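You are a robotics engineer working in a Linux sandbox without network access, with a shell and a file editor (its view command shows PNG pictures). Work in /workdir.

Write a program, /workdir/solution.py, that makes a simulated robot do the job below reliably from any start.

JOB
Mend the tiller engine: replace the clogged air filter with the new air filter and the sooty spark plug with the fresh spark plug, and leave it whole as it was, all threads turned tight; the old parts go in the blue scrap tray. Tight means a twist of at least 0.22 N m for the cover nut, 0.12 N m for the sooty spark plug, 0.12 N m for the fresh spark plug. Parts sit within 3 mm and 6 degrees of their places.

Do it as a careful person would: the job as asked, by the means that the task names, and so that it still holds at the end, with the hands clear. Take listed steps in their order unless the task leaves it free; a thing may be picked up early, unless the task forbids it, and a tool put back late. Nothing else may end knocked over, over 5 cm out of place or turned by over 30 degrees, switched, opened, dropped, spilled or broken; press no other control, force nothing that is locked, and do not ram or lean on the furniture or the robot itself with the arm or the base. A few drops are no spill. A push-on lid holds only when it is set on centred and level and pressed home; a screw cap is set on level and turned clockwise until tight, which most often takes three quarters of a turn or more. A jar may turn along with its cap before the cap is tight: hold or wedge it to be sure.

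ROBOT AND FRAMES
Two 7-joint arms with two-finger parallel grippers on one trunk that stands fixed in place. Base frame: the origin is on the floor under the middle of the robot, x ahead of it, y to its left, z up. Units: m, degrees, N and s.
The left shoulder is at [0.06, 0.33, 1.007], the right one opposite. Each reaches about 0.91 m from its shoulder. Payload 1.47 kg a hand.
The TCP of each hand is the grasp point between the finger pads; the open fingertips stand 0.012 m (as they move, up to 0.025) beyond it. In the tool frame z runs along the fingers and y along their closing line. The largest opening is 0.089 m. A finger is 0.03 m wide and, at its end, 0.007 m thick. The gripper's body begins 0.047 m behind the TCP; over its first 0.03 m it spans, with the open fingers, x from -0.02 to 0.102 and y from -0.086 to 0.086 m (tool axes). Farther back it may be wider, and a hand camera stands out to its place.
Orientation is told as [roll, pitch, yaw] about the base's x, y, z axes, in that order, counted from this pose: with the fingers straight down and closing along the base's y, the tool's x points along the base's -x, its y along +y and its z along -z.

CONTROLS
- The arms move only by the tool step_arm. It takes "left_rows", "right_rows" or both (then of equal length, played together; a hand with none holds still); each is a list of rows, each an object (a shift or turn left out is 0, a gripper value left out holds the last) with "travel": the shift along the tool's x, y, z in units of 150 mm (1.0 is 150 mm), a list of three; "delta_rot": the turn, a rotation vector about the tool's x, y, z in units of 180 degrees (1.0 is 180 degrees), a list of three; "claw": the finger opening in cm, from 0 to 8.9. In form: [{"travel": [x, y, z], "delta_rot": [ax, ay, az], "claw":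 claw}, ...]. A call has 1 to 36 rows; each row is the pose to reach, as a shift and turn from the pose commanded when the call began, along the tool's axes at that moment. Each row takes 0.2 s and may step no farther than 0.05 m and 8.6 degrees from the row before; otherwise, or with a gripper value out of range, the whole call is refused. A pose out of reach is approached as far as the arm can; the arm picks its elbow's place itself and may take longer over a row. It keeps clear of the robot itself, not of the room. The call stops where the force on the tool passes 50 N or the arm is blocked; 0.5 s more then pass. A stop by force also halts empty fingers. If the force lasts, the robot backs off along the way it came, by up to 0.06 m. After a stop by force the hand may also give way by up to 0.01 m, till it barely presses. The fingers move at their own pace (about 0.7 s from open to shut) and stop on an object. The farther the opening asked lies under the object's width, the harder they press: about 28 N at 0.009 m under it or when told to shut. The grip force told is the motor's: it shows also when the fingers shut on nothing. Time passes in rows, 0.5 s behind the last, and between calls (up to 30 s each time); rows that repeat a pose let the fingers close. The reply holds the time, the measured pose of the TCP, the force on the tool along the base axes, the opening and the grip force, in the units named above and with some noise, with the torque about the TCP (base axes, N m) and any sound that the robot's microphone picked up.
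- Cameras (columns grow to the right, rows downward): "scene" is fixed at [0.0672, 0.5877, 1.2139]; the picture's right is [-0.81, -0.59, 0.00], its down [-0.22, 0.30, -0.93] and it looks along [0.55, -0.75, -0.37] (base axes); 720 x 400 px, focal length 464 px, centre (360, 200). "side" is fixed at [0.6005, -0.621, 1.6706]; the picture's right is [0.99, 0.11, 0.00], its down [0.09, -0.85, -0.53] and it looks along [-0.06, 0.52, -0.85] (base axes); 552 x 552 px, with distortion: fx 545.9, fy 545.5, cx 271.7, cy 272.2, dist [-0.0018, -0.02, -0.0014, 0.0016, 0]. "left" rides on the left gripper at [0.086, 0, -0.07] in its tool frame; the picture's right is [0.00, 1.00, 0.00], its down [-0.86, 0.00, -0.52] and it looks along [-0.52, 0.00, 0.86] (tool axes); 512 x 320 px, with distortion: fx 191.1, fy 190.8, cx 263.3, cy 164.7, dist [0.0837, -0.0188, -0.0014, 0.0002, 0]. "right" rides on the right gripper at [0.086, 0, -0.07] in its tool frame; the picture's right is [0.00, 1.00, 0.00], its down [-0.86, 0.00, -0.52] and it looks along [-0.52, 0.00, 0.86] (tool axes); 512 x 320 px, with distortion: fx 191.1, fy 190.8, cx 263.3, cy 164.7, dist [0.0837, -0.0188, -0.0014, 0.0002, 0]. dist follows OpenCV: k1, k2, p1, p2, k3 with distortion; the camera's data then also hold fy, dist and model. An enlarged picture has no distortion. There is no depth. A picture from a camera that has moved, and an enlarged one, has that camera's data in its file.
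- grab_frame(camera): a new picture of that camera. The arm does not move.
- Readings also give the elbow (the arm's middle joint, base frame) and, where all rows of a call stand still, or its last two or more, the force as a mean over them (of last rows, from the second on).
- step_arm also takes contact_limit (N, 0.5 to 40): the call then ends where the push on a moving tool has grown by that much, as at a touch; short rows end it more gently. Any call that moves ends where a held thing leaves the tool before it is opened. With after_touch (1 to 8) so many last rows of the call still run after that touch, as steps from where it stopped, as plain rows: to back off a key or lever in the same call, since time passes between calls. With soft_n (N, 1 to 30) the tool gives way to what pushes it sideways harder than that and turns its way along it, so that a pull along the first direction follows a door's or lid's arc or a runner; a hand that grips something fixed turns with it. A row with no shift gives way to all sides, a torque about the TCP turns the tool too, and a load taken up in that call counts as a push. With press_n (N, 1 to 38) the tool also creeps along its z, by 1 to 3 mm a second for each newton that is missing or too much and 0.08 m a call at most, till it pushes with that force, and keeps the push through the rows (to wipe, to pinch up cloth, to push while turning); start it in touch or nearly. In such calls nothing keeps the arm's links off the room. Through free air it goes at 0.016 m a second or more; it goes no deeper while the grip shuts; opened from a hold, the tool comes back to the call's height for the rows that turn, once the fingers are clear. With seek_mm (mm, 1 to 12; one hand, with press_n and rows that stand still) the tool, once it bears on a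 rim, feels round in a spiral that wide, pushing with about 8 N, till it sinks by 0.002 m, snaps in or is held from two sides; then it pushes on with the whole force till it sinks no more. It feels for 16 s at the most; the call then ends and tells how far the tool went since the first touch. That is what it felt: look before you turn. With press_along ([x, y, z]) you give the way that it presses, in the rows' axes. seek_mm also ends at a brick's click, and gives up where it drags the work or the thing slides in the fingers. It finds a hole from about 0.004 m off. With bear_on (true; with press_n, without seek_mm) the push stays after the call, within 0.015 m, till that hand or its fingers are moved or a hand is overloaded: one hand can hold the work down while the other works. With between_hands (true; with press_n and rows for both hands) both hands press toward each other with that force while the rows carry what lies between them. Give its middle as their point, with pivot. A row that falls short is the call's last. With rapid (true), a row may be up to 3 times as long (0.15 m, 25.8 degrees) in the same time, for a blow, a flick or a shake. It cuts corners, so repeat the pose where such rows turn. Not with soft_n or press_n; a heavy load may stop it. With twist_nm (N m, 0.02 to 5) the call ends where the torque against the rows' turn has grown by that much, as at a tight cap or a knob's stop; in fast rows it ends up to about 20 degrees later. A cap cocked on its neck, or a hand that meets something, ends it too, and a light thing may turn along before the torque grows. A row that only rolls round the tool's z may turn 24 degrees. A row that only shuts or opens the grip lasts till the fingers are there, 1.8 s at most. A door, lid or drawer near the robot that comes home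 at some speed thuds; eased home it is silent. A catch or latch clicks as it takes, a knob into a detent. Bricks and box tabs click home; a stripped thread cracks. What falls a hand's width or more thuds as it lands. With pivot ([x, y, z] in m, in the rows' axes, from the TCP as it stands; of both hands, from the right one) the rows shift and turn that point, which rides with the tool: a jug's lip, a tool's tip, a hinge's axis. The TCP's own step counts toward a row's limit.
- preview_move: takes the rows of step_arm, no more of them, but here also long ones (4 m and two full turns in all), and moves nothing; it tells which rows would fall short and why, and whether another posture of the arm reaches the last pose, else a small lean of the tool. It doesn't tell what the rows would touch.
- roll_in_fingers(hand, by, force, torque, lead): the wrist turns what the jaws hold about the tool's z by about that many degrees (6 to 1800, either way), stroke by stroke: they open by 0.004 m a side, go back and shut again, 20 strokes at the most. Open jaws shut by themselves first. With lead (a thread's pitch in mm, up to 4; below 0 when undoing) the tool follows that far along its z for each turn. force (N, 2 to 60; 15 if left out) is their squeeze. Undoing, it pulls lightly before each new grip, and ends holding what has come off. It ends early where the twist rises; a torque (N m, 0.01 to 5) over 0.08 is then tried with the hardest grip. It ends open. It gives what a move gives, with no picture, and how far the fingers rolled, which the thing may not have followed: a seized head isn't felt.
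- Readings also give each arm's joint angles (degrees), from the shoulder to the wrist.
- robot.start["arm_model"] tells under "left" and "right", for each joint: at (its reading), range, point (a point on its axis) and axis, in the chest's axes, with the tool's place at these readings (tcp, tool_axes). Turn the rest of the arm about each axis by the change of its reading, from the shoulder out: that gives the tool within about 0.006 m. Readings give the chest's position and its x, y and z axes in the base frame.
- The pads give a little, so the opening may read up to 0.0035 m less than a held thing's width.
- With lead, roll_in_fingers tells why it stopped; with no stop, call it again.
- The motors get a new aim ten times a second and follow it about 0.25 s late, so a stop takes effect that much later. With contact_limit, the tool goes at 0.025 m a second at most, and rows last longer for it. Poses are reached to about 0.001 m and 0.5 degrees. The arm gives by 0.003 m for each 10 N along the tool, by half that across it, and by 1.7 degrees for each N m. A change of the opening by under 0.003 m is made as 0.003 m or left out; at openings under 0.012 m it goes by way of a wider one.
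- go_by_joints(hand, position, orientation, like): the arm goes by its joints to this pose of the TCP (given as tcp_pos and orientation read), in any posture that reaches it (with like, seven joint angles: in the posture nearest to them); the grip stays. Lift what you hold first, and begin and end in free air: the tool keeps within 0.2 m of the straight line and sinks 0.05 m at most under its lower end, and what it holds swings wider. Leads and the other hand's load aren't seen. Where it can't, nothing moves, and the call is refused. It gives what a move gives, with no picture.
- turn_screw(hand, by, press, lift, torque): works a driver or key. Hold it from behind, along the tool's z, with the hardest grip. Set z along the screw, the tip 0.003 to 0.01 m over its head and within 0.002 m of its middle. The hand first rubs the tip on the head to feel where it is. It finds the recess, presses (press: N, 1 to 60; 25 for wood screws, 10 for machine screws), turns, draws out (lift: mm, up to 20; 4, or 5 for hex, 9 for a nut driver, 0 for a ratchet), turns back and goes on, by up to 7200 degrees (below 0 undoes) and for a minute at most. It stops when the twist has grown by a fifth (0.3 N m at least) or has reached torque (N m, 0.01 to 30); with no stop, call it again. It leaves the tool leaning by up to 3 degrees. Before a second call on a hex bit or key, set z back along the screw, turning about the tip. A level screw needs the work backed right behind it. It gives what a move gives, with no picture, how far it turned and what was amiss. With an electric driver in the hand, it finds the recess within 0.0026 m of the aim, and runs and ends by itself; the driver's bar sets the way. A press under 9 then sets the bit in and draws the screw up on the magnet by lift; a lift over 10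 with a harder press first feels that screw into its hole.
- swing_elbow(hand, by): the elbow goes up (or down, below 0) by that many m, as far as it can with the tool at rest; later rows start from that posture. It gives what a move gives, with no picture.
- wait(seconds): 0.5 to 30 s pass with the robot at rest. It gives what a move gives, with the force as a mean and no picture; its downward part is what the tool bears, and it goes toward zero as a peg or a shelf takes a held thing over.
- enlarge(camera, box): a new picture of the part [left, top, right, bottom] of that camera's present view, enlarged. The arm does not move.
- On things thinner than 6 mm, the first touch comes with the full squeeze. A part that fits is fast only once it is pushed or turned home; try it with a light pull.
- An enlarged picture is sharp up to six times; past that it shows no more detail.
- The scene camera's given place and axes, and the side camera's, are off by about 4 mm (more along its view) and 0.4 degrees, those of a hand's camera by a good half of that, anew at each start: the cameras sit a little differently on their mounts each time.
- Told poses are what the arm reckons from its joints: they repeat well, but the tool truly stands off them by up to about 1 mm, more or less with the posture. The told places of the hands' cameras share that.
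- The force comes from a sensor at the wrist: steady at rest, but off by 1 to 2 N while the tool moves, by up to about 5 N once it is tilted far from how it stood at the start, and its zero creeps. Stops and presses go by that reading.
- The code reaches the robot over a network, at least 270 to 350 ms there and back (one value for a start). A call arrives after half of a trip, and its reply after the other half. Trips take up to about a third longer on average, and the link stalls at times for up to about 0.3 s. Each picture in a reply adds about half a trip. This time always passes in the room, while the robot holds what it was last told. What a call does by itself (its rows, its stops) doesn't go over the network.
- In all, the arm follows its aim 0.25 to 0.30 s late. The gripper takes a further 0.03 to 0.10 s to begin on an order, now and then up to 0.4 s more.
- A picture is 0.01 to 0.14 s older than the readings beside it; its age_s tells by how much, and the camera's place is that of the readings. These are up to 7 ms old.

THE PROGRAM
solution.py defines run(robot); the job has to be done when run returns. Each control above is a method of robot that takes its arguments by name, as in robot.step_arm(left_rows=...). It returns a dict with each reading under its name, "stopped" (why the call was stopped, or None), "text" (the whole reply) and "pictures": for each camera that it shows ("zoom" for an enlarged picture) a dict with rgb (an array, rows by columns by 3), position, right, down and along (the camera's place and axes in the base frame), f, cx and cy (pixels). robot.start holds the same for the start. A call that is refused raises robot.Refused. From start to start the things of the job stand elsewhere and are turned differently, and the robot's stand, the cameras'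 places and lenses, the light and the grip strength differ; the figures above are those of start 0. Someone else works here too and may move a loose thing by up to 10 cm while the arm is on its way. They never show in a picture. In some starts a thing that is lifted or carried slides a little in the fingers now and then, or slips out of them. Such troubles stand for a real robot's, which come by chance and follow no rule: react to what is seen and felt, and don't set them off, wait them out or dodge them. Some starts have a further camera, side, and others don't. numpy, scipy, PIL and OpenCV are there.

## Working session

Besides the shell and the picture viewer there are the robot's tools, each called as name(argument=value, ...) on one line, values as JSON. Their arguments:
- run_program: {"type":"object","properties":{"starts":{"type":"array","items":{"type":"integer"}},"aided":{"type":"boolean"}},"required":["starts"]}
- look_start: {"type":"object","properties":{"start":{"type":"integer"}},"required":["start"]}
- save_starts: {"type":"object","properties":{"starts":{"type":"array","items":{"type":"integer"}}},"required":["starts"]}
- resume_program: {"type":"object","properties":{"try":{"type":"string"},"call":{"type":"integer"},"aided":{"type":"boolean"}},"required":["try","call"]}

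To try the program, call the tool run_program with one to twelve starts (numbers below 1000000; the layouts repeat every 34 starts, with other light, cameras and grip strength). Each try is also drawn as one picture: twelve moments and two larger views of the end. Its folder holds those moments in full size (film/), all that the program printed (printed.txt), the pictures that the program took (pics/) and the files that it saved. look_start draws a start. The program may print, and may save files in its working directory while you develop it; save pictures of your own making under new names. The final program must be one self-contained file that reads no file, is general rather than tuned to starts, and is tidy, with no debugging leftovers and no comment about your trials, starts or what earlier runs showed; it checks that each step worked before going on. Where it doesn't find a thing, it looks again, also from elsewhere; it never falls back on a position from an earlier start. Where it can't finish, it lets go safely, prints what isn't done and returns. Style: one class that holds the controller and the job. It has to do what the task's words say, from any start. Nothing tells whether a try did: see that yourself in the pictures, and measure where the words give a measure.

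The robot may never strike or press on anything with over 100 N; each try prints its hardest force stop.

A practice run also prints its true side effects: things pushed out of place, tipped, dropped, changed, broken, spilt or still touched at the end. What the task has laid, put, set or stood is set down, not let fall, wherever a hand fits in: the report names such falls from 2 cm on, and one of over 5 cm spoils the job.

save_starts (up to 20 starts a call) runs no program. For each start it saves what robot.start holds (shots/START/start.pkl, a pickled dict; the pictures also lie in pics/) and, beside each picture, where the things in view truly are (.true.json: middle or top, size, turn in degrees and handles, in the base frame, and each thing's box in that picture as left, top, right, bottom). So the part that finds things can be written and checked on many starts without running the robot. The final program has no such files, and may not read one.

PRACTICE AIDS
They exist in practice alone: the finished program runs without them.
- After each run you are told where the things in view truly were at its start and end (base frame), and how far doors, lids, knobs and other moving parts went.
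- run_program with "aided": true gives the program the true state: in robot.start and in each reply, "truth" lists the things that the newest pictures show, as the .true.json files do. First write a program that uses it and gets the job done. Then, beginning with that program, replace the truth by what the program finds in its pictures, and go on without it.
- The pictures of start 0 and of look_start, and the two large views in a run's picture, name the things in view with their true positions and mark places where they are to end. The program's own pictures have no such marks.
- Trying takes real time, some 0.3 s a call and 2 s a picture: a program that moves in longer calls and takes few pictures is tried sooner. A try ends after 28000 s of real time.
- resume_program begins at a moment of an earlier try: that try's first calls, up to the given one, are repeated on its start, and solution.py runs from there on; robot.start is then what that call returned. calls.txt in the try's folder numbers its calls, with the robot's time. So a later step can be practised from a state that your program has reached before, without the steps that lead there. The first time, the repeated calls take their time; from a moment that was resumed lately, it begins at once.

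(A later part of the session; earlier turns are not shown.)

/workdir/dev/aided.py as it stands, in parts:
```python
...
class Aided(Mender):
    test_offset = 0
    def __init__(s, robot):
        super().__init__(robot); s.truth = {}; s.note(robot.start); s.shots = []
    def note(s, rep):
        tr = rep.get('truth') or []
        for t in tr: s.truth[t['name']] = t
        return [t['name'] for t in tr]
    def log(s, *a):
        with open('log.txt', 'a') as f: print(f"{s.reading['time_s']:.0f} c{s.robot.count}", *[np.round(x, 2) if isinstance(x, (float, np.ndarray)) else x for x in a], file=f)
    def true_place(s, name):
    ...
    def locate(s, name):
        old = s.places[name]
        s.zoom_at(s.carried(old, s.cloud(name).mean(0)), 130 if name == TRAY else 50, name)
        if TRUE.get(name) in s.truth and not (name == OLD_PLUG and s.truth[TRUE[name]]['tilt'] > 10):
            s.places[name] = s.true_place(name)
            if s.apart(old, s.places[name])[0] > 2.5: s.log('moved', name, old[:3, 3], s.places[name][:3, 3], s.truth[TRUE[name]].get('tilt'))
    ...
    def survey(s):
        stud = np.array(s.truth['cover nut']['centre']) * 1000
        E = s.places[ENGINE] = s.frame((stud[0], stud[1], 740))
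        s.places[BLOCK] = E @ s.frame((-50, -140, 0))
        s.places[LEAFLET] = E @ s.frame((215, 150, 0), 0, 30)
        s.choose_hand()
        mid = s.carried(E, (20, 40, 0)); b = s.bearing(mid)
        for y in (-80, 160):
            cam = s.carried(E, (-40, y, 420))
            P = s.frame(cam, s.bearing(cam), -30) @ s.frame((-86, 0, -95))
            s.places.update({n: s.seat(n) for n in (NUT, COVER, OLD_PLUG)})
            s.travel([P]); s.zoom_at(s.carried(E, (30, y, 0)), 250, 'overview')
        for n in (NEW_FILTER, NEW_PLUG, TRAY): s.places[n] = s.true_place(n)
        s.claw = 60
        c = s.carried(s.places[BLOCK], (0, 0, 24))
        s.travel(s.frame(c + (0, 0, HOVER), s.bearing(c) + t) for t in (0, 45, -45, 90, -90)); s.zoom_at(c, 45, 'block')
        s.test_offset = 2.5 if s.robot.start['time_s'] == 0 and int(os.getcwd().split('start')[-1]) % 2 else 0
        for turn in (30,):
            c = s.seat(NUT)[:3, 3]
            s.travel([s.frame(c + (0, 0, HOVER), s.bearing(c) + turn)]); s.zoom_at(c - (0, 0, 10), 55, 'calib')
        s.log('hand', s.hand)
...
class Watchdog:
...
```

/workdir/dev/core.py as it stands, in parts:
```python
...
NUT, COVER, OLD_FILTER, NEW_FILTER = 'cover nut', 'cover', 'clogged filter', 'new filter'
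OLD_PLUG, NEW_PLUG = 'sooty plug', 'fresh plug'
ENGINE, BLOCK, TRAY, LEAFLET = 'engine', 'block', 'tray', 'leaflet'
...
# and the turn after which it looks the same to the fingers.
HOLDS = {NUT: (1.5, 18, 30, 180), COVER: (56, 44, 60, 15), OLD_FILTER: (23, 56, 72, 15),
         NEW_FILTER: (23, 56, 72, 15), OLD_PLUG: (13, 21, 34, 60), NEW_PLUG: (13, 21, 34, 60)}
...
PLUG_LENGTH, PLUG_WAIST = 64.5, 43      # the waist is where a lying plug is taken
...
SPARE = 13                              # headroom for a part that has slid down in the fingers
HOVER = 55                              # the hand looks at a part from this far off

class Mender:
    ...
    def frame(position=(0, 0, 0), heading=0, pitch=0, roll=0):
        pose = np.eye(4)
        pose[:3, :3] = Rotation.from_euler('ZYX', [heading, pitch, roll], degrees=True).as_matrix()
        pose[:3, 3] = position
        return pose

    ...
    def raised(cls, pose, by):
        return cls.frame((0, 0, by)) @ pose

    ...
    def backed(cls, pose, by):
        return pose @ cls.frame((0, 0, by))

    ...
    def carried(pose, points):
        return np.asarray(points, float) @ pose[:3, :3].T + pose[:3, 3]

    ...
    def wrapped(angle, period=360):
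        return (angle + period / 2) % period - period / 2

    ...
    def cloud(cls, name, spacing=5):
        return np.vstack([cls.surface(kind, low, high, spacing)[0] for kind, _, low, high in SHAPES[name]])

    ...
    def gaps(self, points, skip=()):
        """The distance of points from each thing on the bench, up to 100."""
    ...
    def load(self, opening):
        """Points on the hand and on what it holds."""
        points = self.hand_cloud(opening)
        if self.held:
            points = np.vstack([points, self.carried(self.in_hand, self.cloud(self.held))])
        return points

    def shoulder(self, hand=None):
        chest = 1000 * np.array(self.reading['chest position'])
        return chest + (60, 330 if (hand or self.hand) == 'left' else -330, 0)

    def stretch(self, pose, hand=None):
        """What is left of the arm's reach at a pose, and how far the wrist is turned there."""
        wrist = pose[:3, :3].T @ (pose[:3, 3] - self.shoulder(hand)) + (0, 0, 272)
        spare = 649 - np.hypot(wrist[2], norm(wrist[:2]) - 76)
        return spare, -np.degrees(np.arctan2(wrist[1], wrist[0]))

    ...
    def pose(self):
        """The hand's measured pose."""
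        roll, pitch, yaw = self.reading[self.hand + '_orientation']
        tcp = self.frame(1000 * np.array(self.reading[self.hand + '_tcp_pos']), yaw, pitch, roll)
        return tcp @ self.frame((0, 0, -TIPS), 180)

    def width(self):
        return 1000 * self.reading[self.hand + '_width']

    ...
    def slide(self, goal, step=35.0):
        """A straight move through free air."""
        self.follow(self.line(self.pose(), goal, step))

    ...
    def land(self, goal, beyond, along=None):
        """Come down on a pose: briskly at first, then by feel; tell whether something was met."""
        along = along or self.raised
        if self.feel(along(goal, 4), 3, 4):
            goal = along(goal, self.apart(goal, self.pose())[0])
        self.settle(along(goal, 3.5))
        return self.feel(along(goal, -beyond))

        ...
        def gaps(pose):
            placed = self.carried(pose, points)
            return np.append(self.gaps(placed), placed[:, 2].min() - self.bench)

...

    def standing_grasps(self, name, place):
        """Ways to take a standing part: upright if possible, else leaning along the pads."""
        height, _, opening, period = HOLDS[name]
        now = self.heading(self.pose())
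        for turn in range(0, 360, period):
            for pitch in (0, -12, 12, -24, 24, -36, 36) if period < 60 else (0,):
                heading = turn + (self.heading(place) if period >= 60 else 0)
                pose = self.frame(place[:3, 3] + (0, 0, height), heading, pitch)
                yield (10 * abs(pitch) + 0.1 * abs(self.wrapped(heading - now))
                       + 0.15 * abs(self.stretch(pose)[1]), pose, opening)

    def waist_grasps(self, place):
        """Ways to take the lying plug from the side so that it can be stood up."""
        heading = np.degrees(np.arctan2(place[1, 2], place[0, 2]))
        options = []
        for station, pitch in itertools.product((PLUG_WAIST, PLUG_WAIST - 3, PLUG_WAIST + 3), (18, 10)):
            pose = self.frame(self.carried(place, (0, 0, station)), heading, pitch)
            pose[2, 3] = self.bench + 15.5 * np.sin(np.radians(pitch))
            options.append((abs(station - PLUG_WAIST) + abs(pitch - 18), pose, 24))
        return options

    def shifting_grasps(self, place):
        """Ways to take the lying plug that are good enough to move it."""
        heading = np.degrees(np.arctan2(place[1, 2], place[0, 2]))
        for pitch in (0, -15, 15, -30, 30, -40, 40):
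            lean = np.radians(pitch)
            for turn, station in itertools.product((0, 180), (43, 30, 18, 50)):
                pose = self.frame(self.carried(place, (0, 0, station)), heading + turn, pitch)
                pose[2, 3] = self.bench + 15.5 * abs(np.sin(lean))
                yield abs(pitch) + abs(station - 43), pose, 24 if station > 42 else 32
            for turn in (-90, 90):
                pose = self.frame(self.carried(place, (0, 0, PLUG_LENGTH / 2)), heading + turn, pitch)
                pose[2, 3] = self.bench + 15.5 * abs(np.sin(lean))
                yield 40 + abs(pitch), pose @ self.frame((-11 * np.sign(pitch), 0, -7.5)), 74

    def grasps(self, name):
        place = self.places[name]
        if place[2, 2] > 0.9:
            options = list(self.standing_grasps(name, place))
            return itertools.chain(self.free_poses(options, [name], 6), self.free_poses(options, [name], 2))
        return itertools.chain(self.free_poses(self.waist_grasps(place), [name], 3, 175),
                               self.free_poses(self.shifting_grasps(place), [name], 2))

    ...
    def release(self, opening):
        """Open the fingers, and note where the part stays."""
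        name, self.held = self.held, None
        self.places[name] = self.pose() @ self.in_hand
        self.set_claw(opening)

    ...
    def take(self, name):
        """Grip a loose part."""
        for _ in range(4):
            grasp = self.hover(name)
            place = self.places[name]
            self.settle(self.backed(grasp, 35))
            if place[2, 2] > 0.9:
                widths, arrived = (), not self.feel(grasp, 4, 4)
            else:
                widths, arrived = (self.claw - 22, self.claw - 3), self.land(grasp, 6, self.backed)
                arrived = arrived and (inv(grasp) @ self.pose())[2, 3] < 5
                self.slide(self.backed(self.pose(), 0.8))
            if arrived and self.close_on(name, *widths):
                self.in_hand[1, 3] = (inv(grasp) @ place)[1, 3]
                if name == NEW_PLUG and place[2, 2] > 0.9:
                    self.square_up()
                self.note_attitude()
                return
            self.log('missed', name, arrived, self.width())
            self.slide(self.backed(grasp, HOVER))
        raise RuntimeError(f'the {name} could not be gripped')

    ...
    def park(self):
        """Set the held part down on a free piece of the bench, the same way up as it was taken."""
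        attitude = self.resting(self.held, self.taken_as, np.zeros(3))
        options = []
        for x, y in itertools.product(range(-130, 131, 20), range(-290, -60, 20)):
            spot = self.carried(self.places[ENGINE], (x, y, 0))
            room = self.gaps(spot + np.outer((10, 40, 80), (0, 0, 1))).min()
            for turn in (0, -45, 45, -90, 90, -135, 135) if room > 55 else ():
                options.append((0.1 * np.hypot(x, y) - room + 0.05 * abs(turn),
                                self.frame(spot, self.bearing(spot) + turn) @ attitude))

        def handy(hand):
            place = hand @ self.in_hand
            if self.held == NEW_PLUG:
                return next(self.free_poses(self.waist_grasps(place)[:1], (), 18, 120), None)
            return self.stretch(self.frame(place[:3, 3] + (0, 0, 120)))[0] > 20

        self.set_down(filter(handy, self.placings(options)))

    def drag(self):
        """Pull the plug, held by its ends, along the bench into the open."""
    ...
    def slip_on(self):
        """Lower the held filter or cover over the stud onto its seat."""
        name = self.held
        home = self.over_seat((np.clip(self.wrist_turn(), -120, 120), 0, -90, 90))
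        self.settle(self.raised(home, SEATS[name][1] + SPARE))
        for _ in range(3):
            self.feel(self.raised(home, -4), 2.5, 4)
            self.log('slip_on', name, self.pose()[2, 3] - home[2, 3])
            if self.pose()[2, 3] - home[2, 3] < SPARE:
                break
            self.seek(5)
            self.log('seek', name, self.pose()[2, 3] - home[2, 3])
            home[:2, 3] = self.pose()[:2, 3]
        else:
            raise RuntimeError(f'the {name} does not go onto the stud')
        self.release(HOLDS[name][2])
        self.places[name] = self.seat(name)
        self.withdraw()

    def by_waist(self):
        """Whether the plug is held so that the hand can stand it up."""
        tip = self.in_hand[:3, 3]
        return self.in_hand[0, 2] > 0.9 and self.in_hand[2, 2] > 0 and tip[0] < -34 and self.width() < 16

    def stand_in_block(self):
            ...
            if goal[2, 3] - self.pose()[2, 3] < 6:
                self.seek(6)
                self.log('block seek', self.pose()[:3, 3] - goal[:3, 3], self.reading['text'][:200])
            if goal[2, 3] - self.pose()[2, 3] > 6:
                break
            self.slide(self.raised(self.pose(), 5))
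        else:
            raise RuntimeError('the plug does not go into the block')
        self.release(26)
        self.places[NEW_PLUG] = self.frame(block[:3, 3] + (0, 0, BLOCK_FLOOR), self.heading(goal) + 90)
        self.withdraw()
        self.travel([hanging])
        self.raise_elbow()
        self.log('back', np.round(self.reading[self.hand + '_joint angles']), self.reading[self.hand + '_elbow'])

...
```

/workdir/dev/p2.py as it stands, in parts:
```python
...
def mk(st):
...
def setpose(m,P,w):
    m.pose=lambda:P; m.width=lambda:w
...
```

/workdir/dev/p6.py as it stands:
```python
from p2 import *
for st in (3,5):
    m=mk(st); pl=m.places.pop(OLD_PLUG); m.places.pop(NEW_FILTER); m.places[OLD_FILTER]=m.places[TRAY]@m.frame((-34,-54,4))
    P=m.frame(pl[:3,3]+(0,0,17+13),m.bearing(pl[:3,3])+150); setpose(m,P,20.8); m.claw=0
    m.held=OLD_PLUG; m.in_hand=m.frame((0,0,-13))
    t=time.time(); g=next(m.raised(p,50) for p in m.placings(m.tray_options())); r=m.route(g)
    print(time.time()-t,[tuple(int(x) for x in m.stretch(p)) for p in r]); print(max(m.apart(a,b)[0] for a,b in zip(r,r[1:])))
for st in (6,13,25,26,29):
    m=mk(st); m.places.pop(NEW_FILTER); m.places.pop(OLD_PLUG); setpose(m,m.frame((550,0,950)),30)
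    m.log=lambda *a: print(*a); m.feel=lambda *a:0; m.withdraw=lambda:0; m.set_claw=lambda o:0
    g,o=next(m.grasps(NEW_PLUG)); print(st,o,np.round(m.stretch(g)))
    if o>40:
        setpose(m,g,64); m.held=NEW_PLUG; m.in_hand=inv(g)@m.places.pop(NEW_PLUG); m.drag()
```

run_program(starts=[3,5,6,13,25,26,29,30,19,21,24,10], aided=true)

```text
start 3: the program ran to its end; ended at 834 s after 478 calls; force stops 0; side effects: none; picture: runs/020_start3/film.png
truly, at the start (base frame, m): new air filter middle [0.73, -0.082, 0.764], turned 175.0 degrees; air cleaner cover middle [0.6, -0.032, 0.865], turned -90.0 degrees; fresh spark plug middle [0.59, -0.257, 0.749], turned 180.0 degrees; cover nut middle [0.6, -0.032, 0.909], turned -90.0 degrees; sooty spark plug middle [0.6, 0.088, 0.895], turned -90.0 degrees; blue scrap tray top [0.61, 0.32, 0.744], turned -90.0 degrees
truly, at the end (base frame, m): new air filter middle [0.6, -0.032, 0.856], turned 174.0 degrees; air cleaner cover middle [0.6, -0.033, 0.865], turned -96.0 degrees; fresh spark plug middle [0.6, 0.088, 0.895], turned -52.0 degrees; cover nut middle [0.6, -0.032, 0.909], turned -97.0 degrees; clogged air filter middle [0.647, 0.285, 0.768], turned -68.0 degrees; sooty spark plug middle [0.574, 0.304, 0.753], turned 161.0 degrees; blue scrap tray top [0.61, 0.32, 0.744], turned -90.0 degrees; scrap tray middle [0.61, 0.32, 0.755], turned -90.0 degrees; leaflet middle [0.898, 0.219, 0.873], turned -96.0 degrees
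DONE

start 5: the program ran to its end; ended at 370 s after 251 calls; force stops 0; side effects: none; picture: runs/020_start5/film.png
truly, at the start (base frame, m): new air filter middle [0.569, -0.28, 0.764], turned -43.0 degrees; air cleaner cover middle [0.7, -0.232, 0.865], turned -90.0 degrees; fresh spark plug middle [0.711, -0.316, 0.749], turned -14.0 degrees; cover nut middle [0.7, -0.232, 0.909], turned -90.0 degrees; sooty spark plug middle [0.7, -0.112, 0.895], turned -90.0 degrees; blue scrap tray top [0.71, 0.12, 0.744], turned -90.0 degrees
truly, at the end (base frame, m): new air filter middle [0.7, -0.232, 0.856], turned -43.0 degrees; air cleaner cover middle [0.7, -0.233, 0.866], turned -75.0 degrees; fresh spark plug middle [0.711, -0.316, 0.749], turned -14.0 degrees; cover nut middle [0.779, -0.406, 0.75], turned -24.0 degrees; clogged air filter middle [0.744, 0.065, 0.768], turned -81.0 degrees; sooty spark plug middle [0.7, -0.112, 0.895], turned -90.0 degrees; blue scrap tray top [0.71, 0.12, 0.744], turned -90.0 degrees
FAILED RuntimeError('no way to take the cover nut')

start 6: the program ran to its end; ended at 843 s after 511 calls; force stops 0; side effects: none; picture: runs/020_start6/film.png
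truly, at the start (base frame, m): new air filter middle [0.738, -0.168, 0.764], turned 12.0 degrees; air cleaner cover middle [0.6, -0.132, 0.865], turned -90.0 degrees; fresh spark plug middle [0.549, -0.311, 0.749], turned 100.0 degrees; cover nut middle [0.6, -0.132, 0.909], turned -90.0 degrees; sooty spark plug middle [0.6, -0.012, 0.895], turned -90.0 degrees; blue scrap tray top [0.61, 0.22, 0.744], turned -90.0 degrees
truly, at the end (base frame, m): new air filter middle [0.6, -0.133, 0.856], turned 19.0 degrees; air cleaner cover middle [0.599, -0.132, 0.865], turned -85.0 degrees; fresh spark plug middle [0.6, -0.012, 0.895], turned -56.0 degrees; cover nut middle [0.6, -0.132, 0.909], turned 111.0 degrees; clogged air filter middle [0.643, 0.167, 0.768], turned -89.0 degrees; sooty spark plug middle [0.572, 0.207, 0.753], turned 150.0 degrees; blue scrap tray top [0.61, 0.22, 0.744], turned -90.0 degrees; scrap tray middle [0.61, 0.22, 0.755], turned -90.0 degrees; leaflet middle [0.946, 0.014, 0.873], turned -96.0 degrees
DONE

start 13: the program ran to its end; ended at 790 s after 471 calls; force stops 0; side effects: none; picture: runs/020_start13/film.png
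truly, at the start (base frame, m): new air filter middle [0.481, -0.059, 0.764], turned 71.0 degrees; air cleaner cover middle [0.6, -0.032, 0.865], turned -90.0 degrees; fresh spark plug middle [0.534, -0.211, 0.749], turned -109.0 degrees; cover nut middle [0.6, -0.032, 0.909], turned -90.0 degrees; sooty spark plug middle [0.6, 0.088, 0.895], turned -90.0 degrees; blue scrap tray top [0.61, 0.32, 0.744], turned -90.0 degrees
truly, at the end (base frame, m): new air filter middle [0.601, -0.032, 0.856], turned 67.0 degrees; air cleaner cover middle [0.6, -0.032, 0.865], turned -91.0 degrees; fresh spark plug middle [0.6, 0.088, 0.895], turned -52.0 degrees; cover nut middle [0.6, -0.032, 0.909], turned -99.0 degrees; clogged air filter middle [0.645, 0.284, 0.768], turned -70.0 degrees; sooty spark plug middle [0.583, 0.297, 0.753], turned -56.0 degrees; blue scrap tray top [0.61, 0.32, 0.744], turned -90.0 degrees; scrap tray middle [0.61, 0.32, 0.755], turned -90.0 degrees; leaflet middle [0.903, -0.01, 0.873], turned -77.0 degrees
DONE

start 25: the program ran to its end; ended at 936 s after 551 calls; force stops 0; side effects: none; picture: runs/020_start25/film.png
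truly, at the start (base frame, m): new air filter middle [0.708, -0.34, 0.764], turned 107.0 degrees; air cleaner cover middle [0.6, -0.182, 0.865], turned -90.0 degrees; fresh spark plug middle [0.585, -0.294, 0.749], turned 12.0 degrees; cover nut middle [0.6, -0.182, 0.909], turned -90.0 degrees; sooty spark plug middle [0.6, -0.062, 0.895], turned -90.0 degrees; blue scrap tray top [0.61, 0.17, 0.744], turned -90.0 degrees
truly, at the end (base frame, m): new air filter middle [0.601, -0.182, 0.856], turned 123.0 degrees; air cleaner cover middle [0.6, -0.182, 0.865], turned -90.0 degrees; fresh spark plug middle [0.6, -0.062, 0.895], turned -4.0 degrees; cover nut middle [0.6, -0.182, 0.909], turned -112.0 degrees; clogged air filter middle [0.643, 0.115, 0.768], turned -91.0 degrees; sooty spark plug middle [0.586, 0.168, 0.753], turned 118.0 degrees; blue scrap tray top [0.61, 0.17, 0.744], turned -90.0 degrees; scrap tray middle [0.61, 0.17, 0.755], turned -90.0 degrees; leaflet middle [0.914, -0.055, 0.873], turned -79.0 degrees
DONE

start 26: the program ran to its end; ended at 851 s after 506 calls; force stops 0; side effects: none; picture: runs/020_start26/film.png
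truly, at the start (base frame, m): new air filter middle [0.653, -0.217, 0.764], turned 70.0 degrees; air cleaner cover middle [0.6, -0.082, 0.865], turned -90.0 degrees; fresh spark plug middle [0.543, -0.266, 0.749], turned 69.0 degrees; cover nut middle [0.6, -0.082, 0.909], turned -90.0 degrees; sooty spark plug middle [0.6, 0.038, 0.895], turned -90.0 degrees; blue scrap tray top [0.61, 0.27, 0.744], turned -90.0 degrees
truly, at the end (base frame, m): new air filter middle [0.6, -0.083, 0.856], turned 81.0 degrees; air cleaner cover middle [0.6, -0.082, 0.865], turned -68.0 degrees; fresh spark plug middle [0.6, 0.038, 0.895], turned -55.0 degrees; cover nut middle [0.6, -0.082, 0.909], turned -103.0 degrees; clogged air filter middle [0.644, 0.216, 0.768], turned -87.0 degrees; sooty spark plug middle [0.589, 0.257, 0.753], turned -72.0 degrees; blue scrap tray top [0.61, 0.27, 0.744], turned -90.0 degrees; scrap tray middle [0.61, 0.27, 0.755], turned -90.0 degrees; leaflet middle [0.894, 0.02, 0.873], turned -78.0 degrees
DONE

start 29: the program ran to its end; ended at 715 s after 436 calls; force stops 0; side effects: none; picture: runs/020_start29/film.png
truly, at the start (base frame, m): new air filter middle [0.504, -0.27, 0.764], turned -153.0 degrees; air cleaner cover middle [0.6, -0.032, 0.865], turned -90.0 degrees; fresh spark plug middle [0.576, -0.092, 0.749], turned 80.0 degrees; cover nut middle [0.6, -0.032, 0.909], turned -90.0 degrees; sooty spark plug middle [0.6, 0.088, 0.895], turned -90.0 degrees; blue scrap tray top [0.61, 0.32, 0.744], turned -90.0 degrees
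truly, at the end (base frame, m): new air filter middle [0.6, -0.032, 0.856], turned -137.0 degrees; air cleaner cover middle [0.6, -0.032, 0.865], turned -82.0 degrees; fresh spark plug middle [0.576, -0.092, 0.749], turned 80.0 degrees; cover nut middle [0.6, -0.032, 0.909], turned -89.0 degrees; sooty spark plug middle [0.583, 0.299, 0.753], turned -54.0 degrees; blue scrap tray top [0.61, 0.32, 0.744], turned -90.0 degrees; leaflet middle [0.932, 0.018, 0.873], turned -72.0 degrees; scrap tray middle [0.61, 0.32, 0.755], turned -90.0 degrees
FAILED RuntimeError('the fresh plug could not be gripped')

start 30: the program ran to its end; ended at 793 s after 471 calls; force stops 0; side effects: none; picture: runs/020_start30/film.png
truly, at the start (base frame, m): new air filter middle [0.648, 0.004, 0.764], turned 80.0 degrees; air cleaner cover middle [0.6, 0.168, 0.865], turned -90.0 degrees; fresh spark plug middle [0.685, 0.181, 0.749], turned -142.0 degrees; cover nut middle [0.6, 0.168, 0.909], turned -90.0 degrees; sooty spark plug middle [0.6, 0.288, 0.895], turned -90.0 degrees; blue scrap tray top [0.61, 0.52, 0.744], turned -90.0 degrees
truly, at the end (base frame, m): new air filter middle [0.599, 0.168, 0.856], turned 92.0 degrees; air cleaner cover middle [0.599, 0.168, 0.865], turned -92.0 degrees; fresh spark plug middle [0.6, 0.288, 0.895], turned -95.0 degrees; cover nut middle [0.6, 0.168, 0.909], turned 36.0 degrees; clogged air filter middle [0.576, 0.573, 0.768], turned -56.0 degrees; sooty spark plug middle [0.591, 0.49, 0.753], turned 120.0 degrees; blue scrap tray top [0.61, 0.52, 0.744], turned -90.0 degrees; scrap tray middle [0.61, 0.52, 0.755], turned -90.0 degrees; leaflet middle [0.946, 0.173, 0.873], turned -78.0 degrees
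DONE

start 19: the program ran to its end; ended at 877 s after 480 calls; force stops 0; side effects: none; picture: runs/020_start19/film.png
truly, at the start (base frame, m): new air filter middle [0.484, -0.171, 0.764], turned 123.0 degrees; air cleaner cover middle [0.6, -0.132, 0.865], turned -90.0 degrees; fresh spark plug middle [0.64, -0.223, 0.749], turned 138.0 degrees; cover nut middle [0.6, -0.132, 0.909], turned -90.0 degrees; sooty spark plug middle [0.6, -0.012, 0.895], turned -90.0 degrees; blue scrap tray top [0.61, 0.22, 0.744], turned -90.0 degrees
truly, at the end (base frame, m): new air filter middle [0.601, -0.132, 0.856], turned 121.0 degrees; air cleaner cover middle [0.601, -0.132, 0.865], turned -85.0 degrees; fresh spark plug middle [0.6, -0.012, 0.895], turned -59.0 degrees; cover nut middle [0.6, -0.132, 0.909], turned -108.0 degrees; clogged air filter middle [0.643, 0.169, 0.768], turned -86.0 degrees; sooty spark plug middle [0.571, 0.209, 0.753], turned 155.0 degrees; blue scrap tray top [0.61, 0.22, 0.744], turned -90.0 degrees; scrap tray middle [0.61, 0.22, 0.755], turned -90.0 degrees; leaflet middle [0.91, -0.12, 0.873], turned -70.0 degrees
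DONE

start 21: the program ran to its end; ended at 696 s after 407 calls; force stops 0; side effects: none; picture: runs/020_start21/film.png
truly, at the start (base frame, m): new air filter middle [0.757, -0.249, 0.764], turned 121.0 degrees; air cleaner cover middle [0.6, -0.132, 0.865], turned -90.0 degrees; fresh spark plug middle [0.486, -0.098, 0.749], turned -7.0 degrees; cover nut middle [0.6, -0.132, 0.909], turned -90.0 degrees; sooty spark plug middle [0.6, -0.012, 0.895], turned -90.0 degrees; blue scrap tray top [0.61, 0.22, 0.744], turned -90.0 degrees
truly, at the end (base frame, m): new air filter middle [0.601, -0.132, 0.856], turned 135.0 degrees; air cleaner cover middle [0.599, -0.132, 0.865], turned -85.0 degrees; fresh spark plug middle [0.556, -0.263, 0.789], turned 166.0 degrees; cover nut middle [0.6, -0.132, 0.909], turned -111.0 degrees; sooty spark plug middle [0.573, 0.206, 0.753], turned 156.0 degrees; blue scrap tray top [0.61, 0.22, 0.744], turned -90.0 degrees
FAILED RuntimeError('tipped')

start 24: the program ran to its end; ended at 822 s after 500 calls; force stops 0; side effects: none; picture: runs/020_start24/film.png
truly, at the start (base frame, m): new air filter middle [0.748, -0.121, 0.764], turned 168.0 degrees; air cleaner cover middle [0.6, -0.032, 0.865], turned -90.0 degrees; fresh spark plug middle [0.691, -0.23, 0.749], turned 66.0 degrees; cover nut middle [0.6, -0.032, 0.909], turned -90.0 degrees; sooty spark plug middle [0.6, 0.088, 0.895], turned -90.0 degrees; blue scrap tray top [0.61, 0.32, 0.744], turned -90.0 degrees
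truly, at the end (base frame, m): new air filter middle [0.601, -0.032, 0.856], turned -178.0 degrees; air cleaner cover middle [0.6, -0.033, 0.865], turned -91.0 degrees; fresh spark plug middle [0.6, 0.088, 0.895], turned -52.0 degrees; cover nut middle [0.6, -0.032, 0.909], turned -98.0 degrees; clogged air filter middle [0.643, 0.285, 0.768], turned -68.0 degrees; sooty spark plug middle [0.574, 0.324, 0.753], turned 156.0 degrees; blue scrap tray top [0.61, 0.32, 0.744], turned -90.0 degrees; scrap tray middle [0.61, 0.32, 0.755], turned -90.0 degrees; leaflet middle [0.885, 0.181, 0.873], turned -83.0 degrees
DONE

start 10: the program ran to its end; ended at 863 s after 499 calls; force stops 0; side effects: none; picture: runs/020_start10/film.png
truly, at the start (base frame, m): new air filter middle [0.638, -0.231, 0.764], turned -66.0 degrees; air cleaner cover middle [0.6, -0.132, 0.865], turned -90.0 degrees; fresh spark plug middle [0.472, -0.241, 0.749], turned -20.0 degrees; cover nut middle [0.6, -0.132, 0.909], turned -90.0 degrees; sooty spark plug middle [0.6, -0.012, 0.895], turned -90.0 degrees; blue scrap tray top [0.61, 0.22, 0.744], turned -90.0 degrees; scrap tray middle [0.61, 0.22, 0.755], turned -90.0 degrees
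truly, at the end (base frame, m): new air filter middle [0.6, -0.132, 0.856], turned -56.0 degrees; air cleaner cover middle [0.601, -0.132, 0.865], turned -85.0 degrees; fresh spark plug middle [0.6, -0.012, 0.895], turned -59.0 degrees; cover nut middle [0.6, -0.132, 0.909], turned -109.0 degrees; clogged air filter middle [0.644, 0.166, 0.768], turned -87.0 degrees; sooty spark plug middle [0.584, 0.217, 0.753], turned 122.0 degrees; blue scrap tray top [0.61, 0.22, 0.744], turned -90.0 degrees; leaflet middle [0.886, -0.037, 0.873], turned -81.0 degrees; scrap tray middle [0.61, 0.22, 0.755], turned -90.0 degrees
DONE
```

```bash
cd /workdir; for s in 5 29 21; do echo == $s; grep -v '^ ' runs/020_start$s/log.txt | tail -n 12 | cut -c1-170; grep -c preview runs/020_start$s/log.txt; done; echo; grep -h -E "block|drag|start fresh|tight fresh|DROP|lies|missed" runs/020_start{3,6,13,25,26,30,19,24,10}/log.txt | cut -c1-110
```

```text
== 5
285 c190 held travel new filter off [-0.   0.4  0.5] tilt 0 0 w 55.6 g 27.1
295 c192 slip_on new filter -0.2
298 c194 step 4 cover
312 c205 DROP cover at [ 570.19 -482.08  885.  ] stopped in row 5 (right hand): the held thing left the tool; the commanded pose is now the measured one
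318 c213   lies [0.572, -0.47, 0.773] -99.0 0
336 c227 held travel cover off [ 0.2 -0.7  1.1] tilt 0 0 w 43.5 g 27.6
348 c231 slip_on cover -0.3
351 c233 step 5 cover nut
366 c246 missed cover nut True 30.0
368 c251 moved cover nut [ 731. -481.  740.] [ 779. -406.  740.] 0
368 c251 FAILED Traceback (most recent call last):
RuntimeError: no way to take the cover nut
0
== 29
494 c299 tight cover nut 1892.19
497 c301 step 6 sooty plug
618 c371 free sooty plug 2078.18 [599.99  88.17]
626 c375 held travel sooty plug off [-0.3  0.1 -0.6] tilt 47 47 w 20.9 g 28.1
631 c381 held travel sooty plug off [-1.  -0.4 -0.2] tilt 47 47 w 20.9 g 28.1
638 c386 step 7 fresh plug
665 c400 missed fresh plug False 73.7
678 c409 missed fresh plug False 73.7
695 c421 missed fresh plug False 73.7
714 c435 missed fresh plug False 73.7
715 c436 FAILED Traceback (most recent call last):
RuntimeError: the fresh plug could not be gripped
0
== 21
666 c392 held travel fresh plug off [-0.1  0.  -0.1] tilt 0 0 w 12.8 g 27.7
666 c392 level [   4.   37.  -30.  126.   95.   96. -158.] [0.2729, -0.3429, 1.2139]
675 c398 block 1.59
687 c399 DROP fresh plug at [ 547.84 -266.76  754.62] stopped in row 3 (right hand): the held thing left the tool; the commanded pose is now the measured one
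694 c407   lies [0.556, -0.263, 0.789] 166.0 19
694 c407 FAILED   ~~~~~~~~~~~~~~~~~~~^^
LookupError: fresh plug

During handling of the above exception, another exception occurred:

Traceback (most recent call last):
RuntimeError: tipped
0

367 c224 missed cover nut True 29.9
692 c408 block 0.05
700 c409 block seek [-0.11  2.83 -9.98] time_s: 699.6
731 c430 start fresh plug 0 6.15
831 c476 tight fresh plug 1791.33
674 c417 drag [ 38.89 -38.89   0.  ] (np.True_, 0, np.float64(227.60504616284817)) 64.8
717 c447 block 9.31
744 c464 start fresh plug 0 5.85
840 c509 tight fresh plug 1790.73
626 c385 drag [-27.5  -47.63   0.  ] (np.True_, 0, np.float64(250.5170793998131)) 64.8
660 c408 block -0.07
667 c409 block seek [ -1.36   2.43 -10.31] time_s: 666.9
700 c433 start fresh plug 0 6.15
787 c469 tight fresh plug 1792.76
681 c403 missed fresh plug False 73.6
699 c416 missed fresh plug False 73.6
720 c432 missed fresh plug False 73.6
744 c449 drag [ 47.63 -27.5    0.  ] (np.True_, 0, np.float64(159.4181963925372)) 64.0
794 c482 block -0.55
802 c483 block seek [-0.39  3.22 -8.91] time_s: 802.5
837 c506 start fresh plug 0 8.95
934 c549 tight fresh plug 1791.64
308 c197 DROP cover at [ 511.48 -368.24  941.6 ] stopped in row 7 (right hand): the held thing left the tool; 
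314 c205   lies [0.508, -0.371, 0.773] -97.0 0
674 c408 drag [-27.5  -47.63   0.  ] (np.True_, 0, np.float64(228.6698472332324)) 64.8
716 c436 block 9.17
750 c459 start fresh plug 0 7.85
848 c504 tight fresh plug 1791.09
657 c402 block 0.61
663 c403 block seek [ -0.21   3.02 -10.79] time_s: 663.3
692 c422 start fresh plug 0 5.95
790 c469 tight fresh plug 1792.78
714 c405 block 2.33
720 c406 block seek [  0.41   0.47 -12.14] time_s: 719.5
750 c425 start fresh plug 0 8.55
767 c431 start fresh plug 1.5 6.85
874 c478 tight fresh plug 1789.26
685 c426 block 6.53
718 c449 start fresh plug 0 6.45
819 c498 tight fresh plug 1791.24
286 c177 DROP new filter at [ 637.86 -230.74  928.6 ] stopped in row 6 (right hand): the held thing left the t
292 c185   lies [0.635, -0.231, 0.764] -66.0 0
724 c427 block 9.12
759 c451 start fresh plug 0 9.45
860 c497 tight fresh plug 1791.23
```

```bash
cd /workdir; python3 - <<'E'
import json,glob,numpy as np
for d in sorted(glob.glob('runs/020_*'))+['runs/019_start19','runs/019_start31','runs/019_start33']:
    sh=json.load(open(d+'/shots.json')); st=np.array(sh[0]['truth']['cover nut']['centre'])
    for s in sh:
        t=s['truth'].get('fresh spark plug')
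        if s['tag']=='fresh plug' and t['tilt']<30: print(d,np.round((np.array(t['centre'])-st)[:2]*1000),t['centre'][2],t['tilt'],t['yaw']); break
    for s in sh:
        if s['tag']=='held fresh plug': last=s
    t=last['truth']['fresh spark plug']
E
grep -h -E "held travel fresh" runs/020_start{3,6,13,25,26,30,19,24,10}/log.txt | grep "tilt [0-9] " | cut -c1-110; grep -h "tighten" runs/020_start{3,30}/log.txt | cut -c1-200
```

```text
runs/020_start10 [ -50. -139.] 0.787 0 156.0
runs/020_start13 [ -51. -138.] 0.787 0 166.0
runs/020_start19 [ -50. -137.] 0.787 0 157.0
runs/020_start24 [ -50. -139.] 0.787 0 169.0
runs/020_start25 [ -50. -138.] 0.787 0 -148.0
runs/020_start26 [ -50. -139.] 0.787 0 163.0
runs/020_start3 [ -50. -138.] 0.787 0 169.0
runs/020_start30 [ -50. -137.] 0.787 0 120.0
runs/020_start6 [ -50. -139.] 0.787 0 156.0
687 c406 held travel fresh plug off [-0.5  0.7  0.1] tilt 1 0 w 12.8 g 27.4
722 c424 held travel fresh plug off [-0.4 -0.1 -1. ] tilt 0 0 w 20.9 g 28.0
710 c444 held travel fresh plug off [-1.8  0.3  0.8] tilt 1 0 w 12.8 g 28.1
739 c462 held travel fresh plug off [-0.2  0.4  0.3] tilt 0 0 w 20.8 g 28.0
654 c405 held travel fresh plug off [-0.7 -0.   0.6] tilt 1 0 w 12.8 g 28.0
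691 c427 held travel fresh plug off [0.4 1.8 0. ] tilt 0 0 w 20.8 g 28.0
785 c476 held travel fresh plug off [-1.1  0.1 -0.6] tilt 1 0 w 12.7 g 27.9
827 c500 held travel fresh plug off [ 0.9  0.3 -3.4] tilt 0 0 w 20.9 g 28.3
706 c430 held travel fresh plug off [-0.4  1.1  0.7] tilt 1 0 w 12.7 g 28.0
741 c453 held travel fresh plug off [ 1.   0.1 -2.8] tilt 1 0 w 20.8 g 27.3
648 c396 held travel fresh plug off [ 0.9 -0.8  1.1] tilt 0 0 w 12.9 g 27.9
685 c418 held travel fresh plug off [ 0.2  0.1 -0.4] tilt 1 0 w 20.7 g 27.6
709 c403 held travel fresh plug off [ 3.   1.3 -1.4] tilt 0 0 w 12.8 g 28.2
744 c422 held travel fresh plug off [ 0.1 -1.1 -1.8] tilt 1 0 w 20.9 g 27.8
676 c422 held travel fresh plug off [-0.7  1.4 -0.2] tilt 1 0 w 12.8 g 28.4
710 c444 held travel fresh plug off [ 0.9  0.1 -1.2] tilt 0 0 w 20.8 g 28.1
717 c424 held travel fresh plug off [-0.2  0.6  0.2] tilt 1 0 w 12.7 g 28.1
750 c445 held travel fresh plug off [ 1.2  0.6 -3.9] tilt 0 0 w 20.7 g 27.9
528 c312 tighten -10.8 [0.   0.25 0.27 0.32 0.38 0.41] 16.7
831 c476 tighten -1.0 [0.   0.19 0.21 0.2  0.2  0.24 0.5 ] 21.1
466 c283 tighten -8.59 [0.   0.26 0.28 0.26 0.36 0.41] 16.8
790 c469 tighten -0.8 [0.   0.21 0.22 0.2  0.22 0.33] 20.7
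```

```bash
cd /workdir; cat > /tmp/ed.py <<'E'
import re
p='/workdir/dev/core.py'; s=open(p).read()
def rep(a,b,n=1):
    global s
    assert s.count(a)==n,(a,s.count(a)); s=s.replace(a,b)
def between(a,b,new):
    global s
    i=s.index(a); j=s.index(b,i); s=s[:i]+new+s[j:]
between("        for _ in range(3):\n            self.land(goal @ self.frame((0, self.test_offset","        self.release(26)",'''        for shift in HOPS:
            self.land(self.frame(shift) @ goal, 14)
            self.log('block', shift, goal[2, 3] - self.pose()[2, 3])
            if goal[2, 3] - self.pose()[2, 3] > 6:
                break
            self.slide(self.raised(self.pose(), 5))
        else:
            raise RuntimeError('the plug does not go into the block')
''')
rep("HOVER = 55 ","""HOPS = [(0, 0, 0)] + [(r * np.cos(a), r * np.sin(a), 0) for r, count in ((2.5, 6), (5, 10))
                      for a in np.arange(count) * 2 * np.pi / count]    # where to feel for a hole
HOVER = 55 """)
rep("""            self.log('missed', name, arrived, self.width())
""","""            self.log('missed', name, arrived, self.width(), (inv(grasp) @ self.pose())[:3, 3], Rotation.from_matrix(grasp[:3, :3]).as_euler('ZYX', degrees=True), self.reading['stopped'], self.reading[self.hand + '_wrist_force'], self.reading[self.hand + '_moment'])
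""")
open(p,'w').write(s)
p='/workdir/dev/aided.py'; s=open(p).read()
rep("        s.test_offset = 2.5 if s.robot.start['time_s'] == 0 and int(os.getcwd().split('start')[-1]) % 2 else 0\n","")
rep("    test_offset = 0\n","")
rep("(-50, -140, 0)","(-50, -138, 0)")
open(p,'w').write(s)
E
python3 /tmp/ed.py; cat dev/core.py dev/aided.py > solution.py; cat >> solution.py <<'E'
def run(robot):
    m = Aided(Watchdog(robot, 150, 300))
    try:
        m.survey(); m.take(NEW_PLUG); m.drag(); m.locate(NEW_PLUG)
    except BaseException as e: print('FAILED', repr(e))
    print(''.join(l[:330]+'\n' for l in open('log.txt').read().split('\n') if 'missed' in l or 'drag' in l))
E
```

```text
(no output)
```

run_program(starts=[25,29], aided=true)

```text
start 25: the program ran to its end; ended at 107 s after 76 calls; force stops 0; side effects: none; picture: runs/021_start25/film.png
truly, at the start (base frame, m): new air filter middle [0.708, -0.34, 0.764], turned 107.0 degrees; air cleaner cover middle [0.6, -0.182, 0.865], turned -90.0 degrees; fresh spark plug middle [0.585, -0.294, 0.749], turned 12.0 degrees; cover nut middle [0.6, -0.182, 0.909], turned -90.0 degrees; sooty spark plug middle [0.6, -0.062, 0.895], turned -90.0 degrees; blue scrap tray top [0.61, 0.17, 0.744], turned -90.0 degrees
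truly, at the end (base frame, m): new air filter middle [0.708, -0.34, 0.764], turned 107.0 degrees; air cleaner cover middle [0.6, -0.182, 0.865], turned -90.0 degrees; fresh spark plug middle [0.585, -0.294, 0.749], turned 12.0 degrees; cover nut middle [0.6, -0.182, 0.909], turned -90.0 degrees; sooty spark plug middle [0.6, -0.062, 0.895], turned -90.0 degrees; blue scrap tray top [0.61, 0.17, 0.744], turned -90.0 degrees; leaflet middle [0.914, -0.055, 0.873], turned -79.0 degrees
FAILED RuntimeError('the fresh plug could not be gripped')
49 c34 missed fresh plug False 74.1 [ 0.66  0.26 -4.96] [ 12. -30.  -0.] None [-0.5, 0.5, 1.7] [-0.09, 0.07, -0.04]
66 c46 missed fresh plug False 74.1 [-0.56  0.04 -5.62] [ 12. -30.  -0.] None [-0.4, 0.5, 1.6] [-0.09, 0.06, -0.03]
84 c59 missed fresh plug False 74.1 [-0.13 -0.36 -5.66] [ 12. -30.  -0.] None [-0.7, 0.4, 1.7] [-0.08, 0.04, -0.03]
105 c75 missed fresh plug False 74.1 [ 0.07 -0.25 -5.15] [ 12. -30.  -0.] None [-0.7, 0.5, 1.6] [-0.09, 0.05, -0.05]

start 29: the program ran to its end; ended at 100 s after 67 calls; force stops 0; side effects: none; picture: runs/021_start29/film.png
truly, at the start (base frame, m): new air filter middle [0.504, -0.27, 0.764], turned -153.0 degrees; air cleaner cover middle [0.6, -0.032, 0.865], turned -90.0 degrees; fresh spark plug middle [0.576, -0.092, 0.749], turned 80.0 degrees; cover nut middle [0.6, -0.032, 0.909], turned -90.0 degrees; sooty spark plug middle [0.6, 0.088, 0.895], turned -90.0 degrees; blue scrap tray top [0.61, 0.32, 0.744], turned -90.0 degrees
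truly, at the end (base frame, m): new air filter middle [0.504, -0.27, 0.764], turned -153.0 degrees; air cleaner cover middle [0.6, -0.032, 0.865], turned -90.0 degrees; fresh spark plug middle [0.576, -0.092, 0.749], turned 80.0 degrees; cover nut middle [0.6, -0.032, 0.909], turned -90.0 degrees; sooty spark plug middle [0.6, 0.088, 0.895], turned -90.0 degrees; blue scrap tray top [0.61, 0.32, 0.744], turned -90.0 degrees; leaflet middle [0.932, 0.018, 0.873], turned -72.0 degrees; scrap tray middle [0.61, 0.32, 0.755], turned -90.0 degrees
FAILED RuntimeError('the fresh plug could not be gripped')
46 c30 missed fresh plug False 73.9 [ 0.24 -0.26 -6.  ] [-100.   30.    0.] None [0.2, 0.1, 0.8] [-0.04, 0.02, 0.01]
65 c43 missed fresh plug False 73.9 [ 1.5   0.88 -5.52] [-100.   30.    0.] None [-0.4, 0.4, 1.3] [-0.06, 0.01, -0.03]
80 c53 missed fresh plug False 73.9 [ 0.2  -0.5  -5.64] [-100.   30.    0.] None [-0.1, 0.1, 0.4] [-0.03, 0.0, -0.01]
98 c66 missed fresh plug False 73.9 [-0.01  0.38 -5.44] [-100.   30.    0.] None [0.0, 0.0, 0.5] [-0.03, 0.0, 0.01]
```

```bash
cd /workdir; cat > /tmp/ed.py <<'E'
import re
p='/workdir/dev/core.py'; s=open(p).read()
def rep(a,b,n=1):
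    global s
    assert s.count(a)==n,(a,s.count(a)); s=s.replace(a,b)
def between(a,b,new):
    global s
    i=s.index(a); j=s.index(b,i); s=s[:i]+new+s[j:]
between("    def standing_grasps(self, name, place):","    def waist_grasps(",'''    def leaning(self, spot, heading, pitch):
        """The hand's pose that has the lowest part of its fingertips at a spot."""
        rise = (0, 0, 3.5 * abs(np.sin(np.radians(pitch))))
        return self.frame(spot + rise, heading, pitch) @ self.frame((-12 * np.sign(pitch), 0, 0))

    def standing_grasps(self, name, place):
        """Ways to take a standing part: upright and square to it if possible, else leaning along the pads."""
        height, _, opening, period = HOLDS[name]
        now = self.heading(self.pose())
        for turn, pitch in itertools.product(range(0, 360, 15), (0, -12, 12, -24, 24, -36, 36, -46, 46)):
            heading, skew = self.heading(place) + turn, abs(self.wrapped(turn, period))
            pose = self.leaning(place[:3, 3] + (0, 0, height), heading, pitch)
            if skew <= 30:
                yield (10 * abs(pitch) + 3 * skew + 0.1 * abs(self.wrapped(heading - now))
                       + 0.15 * abs(self.stretch(pose)[1]), pose, opening)

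''')
between("            for turn in (-90, 90):\n                pose = self.frame(self.carried(place, (0, 0, PLUG","    def grasps(",'''            middle = np.append(self.carried(place, (0, 0, PLUG_LENGTH / 2))[:2], self.bench)
            for turn in (-90, 90):
                yield 40 + abs(pitch), self.backed(self.leaning(middle, heading + turn, pitch), -7.5), 74

''')
rep("NUT: (1.5, 18, 30, 180)","NUT: (1.5, 18, 32, 180)")
rep("""                options.append((0.1 * np.hypot(x, y) - room + 0.05 * abs(turn),""",
"""                far = max(norm((spot - self.shoulder())[:2]) - 560, 0)
                options.append((0.1 * np.hypot(x, y) - room + 0.05 * abs(turn) + 0.4 * far,""")
rep(""", (inv(grasp) @ self.pose())[:3, 3], Rotation.from_matrix(grasp[:3, :3]).as_euler('ZYX', degrees=True), self.reading['stopped'], self.reading[self.hand + '_wrist_force'], self.reading[self.hand + '_moment'])""",""", (inv(grasp) @ self.pose())[:3, 3])""")
open(p,'w').write(s)
E
python3 /tmp/ed.py; cat dev/core.py dev/aided.py > solution.py; cd dev; python3 p6.py 2>&1 | tail -n 10 | cut -c1-120
cat > /workdir/dev/data.py <<'E'
import json,glob,os,sys,numpy as np
sys.path.insert(0,'/workdir/dev')
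from util import *
def shots(pattern='0{17,19,20}'):
    out=[]
    for d in sorted(glob.glob('/workdir/runs/01[79]_*')+glob.glob('/workdir/runs/02[01]_*')):
        if not os.path.exists(d+'/shots.json'): continue
        zs={}
        for f in sorted(glob.glob(d+'/pics/*_zoom.json')):
            j=json.load(open(f)); zs.setdefault((tuple(np.round(j['position'],4)),round(j['f'])),f[:-5])
        for s in json.load(open(d+'/shots.json')):
            f=zs.get((tuple(np.round(s['position'],4)),round(s['f'])))
            if f:
                n=int(os.path.basename(f)[:3]); s['zoom']=f; s['full']=f'{d}/pics/{n-1:03d}_{s["hand"]}'; s['run']=os.path.basename(d); s['start']=int(d.split('start')[-1]); out.append(s)
    return out
if __name__=='__main__':
    from collections import Counter
    S=shots(); print(Counter(s['tag'] for s in S)); print(sorted({s['start'] for s in S})); print(sum(os.path.exists(s['full']+'.png') for s in S),len(S))
E
python3 data.py
```

```text
27.56931500683322
6 74 [236. -82.]
drag [ 38.89087297 -38.89087297   0.        ] (np.True_, 0, np.float64(223.84639561613008)) 64
13 74 [236.  57.]
drag [-27.5        -47.63139721   0.        ] (np.True_, 0, np.float64(250.40082004376012)) 64
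Traceback (most recent call last):
  File "/workdir/dev/p6.py", line 11, in <module>
    g,o=next(m.grasps(NEW_PLUG)); print(st,o,np.round(m.stretch(g)))
        ~~~~^^^^^^^^^^^^^^^^^^^^
StopIteration
Counter({'cover nut': 65, 'cover': 63, 'overview': 62, 'held clogged filter': 58, 'held cover': 56, 'held cover nut': 55, 'fresh plug': 54, 'clogged filter': 53, 'calib': 48, 'tray': 46, 'held fresh plug': 44, 'sooty plug': 41, 'new filter': 35, 'held sooty plug': 34, 'held new filter': 31, 'block': 14, 'dropped new filter': 2, 'dropped2 new filter': 2, 'dropped cover': 2, 'dropped2 cover': 2, 'dropped fresh plug': 1, 'dropped2 fresh plug': 1})
[2, 3, 5, 6, 7, 8, 10, 11, 13, 19, 21, 24, 25, 26, 29, 30, 31, 33]
729 769
```

```bash
cd /workdir; sed -i 's/(0, 180), (43, 30, 18, 50))/(0, 180), (43, 30, 18, 10, 52))/' dev/core.py; cat dev/core.py dev/aided.py > solution.py; cd dev; cat > p7.py <<'E'
from p2 import *
import sys
rng=np.random.default_rng(int(sys.argv[1]))
from collections import Counter
c=Counter(); t=time.time()
def kind(m):
    g,o=next(m.grasps(NEW_PLUG),(None,None))
    if g is None: return 'none'
    m.in_hand=inv(g)@m.places[NEW_PLUG]; m.width=lambda:13
    return 'ends' if o>40 else 'waist' if o==24 and m.by_waist() else 'side'
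if sys.argv[1]=='0':
  for st in range(34):
    try: m=mk(st)
    except KeyError: continue
    m.places.pop(NEW_FILTER); m.places.pop(OLD_PLUG); setpose(m,m.frame((550,0,950)),30); print(st,kind(m),end='; ')
for i in range(150):
    m=mk(int(rng.choice([3,5,25,6,31,30]))); m.places.pop(NEW_FILTER); m.places.pop(OLD_PLUG); setpose(m,m.frame((550,0,950)),30); m.places.pop(NEW_PLUG)
    while True:
        x,y,h=rng.uniform(-155,200),rng.uniform(-270,70),rng.uniform(0,360)
        P=m.backed(m.places[ENGINE]@m.frame((x,y,9),h,0,98),-32)
        if m.gaps(m.carried(P,m.cloud(NEW_PLUG))).min()>1 and not (abs(x)<85 and y>-60): break
    m.places[NEW_PLUG]=P; k=kind(m); c[k]+=1
    if k=='none': print('none',round(x),round(y),round(h),np.round(m.stretch(P)))
print(c,time.time()-t)
E
python3 p7.py 0 > /tmp/o0.txt & python3 p7.py 1 > /tmp/o1.txt; wait; cat /tmp/o0.txt /tmp/o1.txt
```

```text
0 waist; 1 waist; 2 side; 3 waist; 4 waist; 5 waist; 6 ends; 7 side; 8 waist; 9 waist; 10 waist; 11 waist; 12 side; 13 ends; 14 side; 15 waist; 16 waist; 17 waist; 18 waist; 19 side; 20 waist; 21 waist; 22 side; 23 waist; 24 waist; 25 none; 26 ends; 27 side; 28 waist; 29 ends; 30 side; 31 waist; 32 waist; 33 side; none 130 44 96 [-291.  138.]
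none 111 23 89 [-376.   48.]
none 136 64 304 [134.  60.]
none 98 17 244 [ 74. 141.]
none 150 33 184 [-188.  163.]
Counter({'waist': 90, 'side': 46, 'ends': 9, 'none': 5}) 12.79427456855774
none 101 14 101 [-254.  148.]
none 145 49 8 [-152.   18.]
none 194 -269 132 [-283.  165.]
none 134 44 239 [  2. 154.]
none 99 58 275 [106. 131.]
none 126 70 171 [-234.  164.]
none 89 23 141 [-131.  159.]
Counter({'waist': 85, 'side': 48, 'ends': 10, 'none': 7}) 10.088599681854248
```

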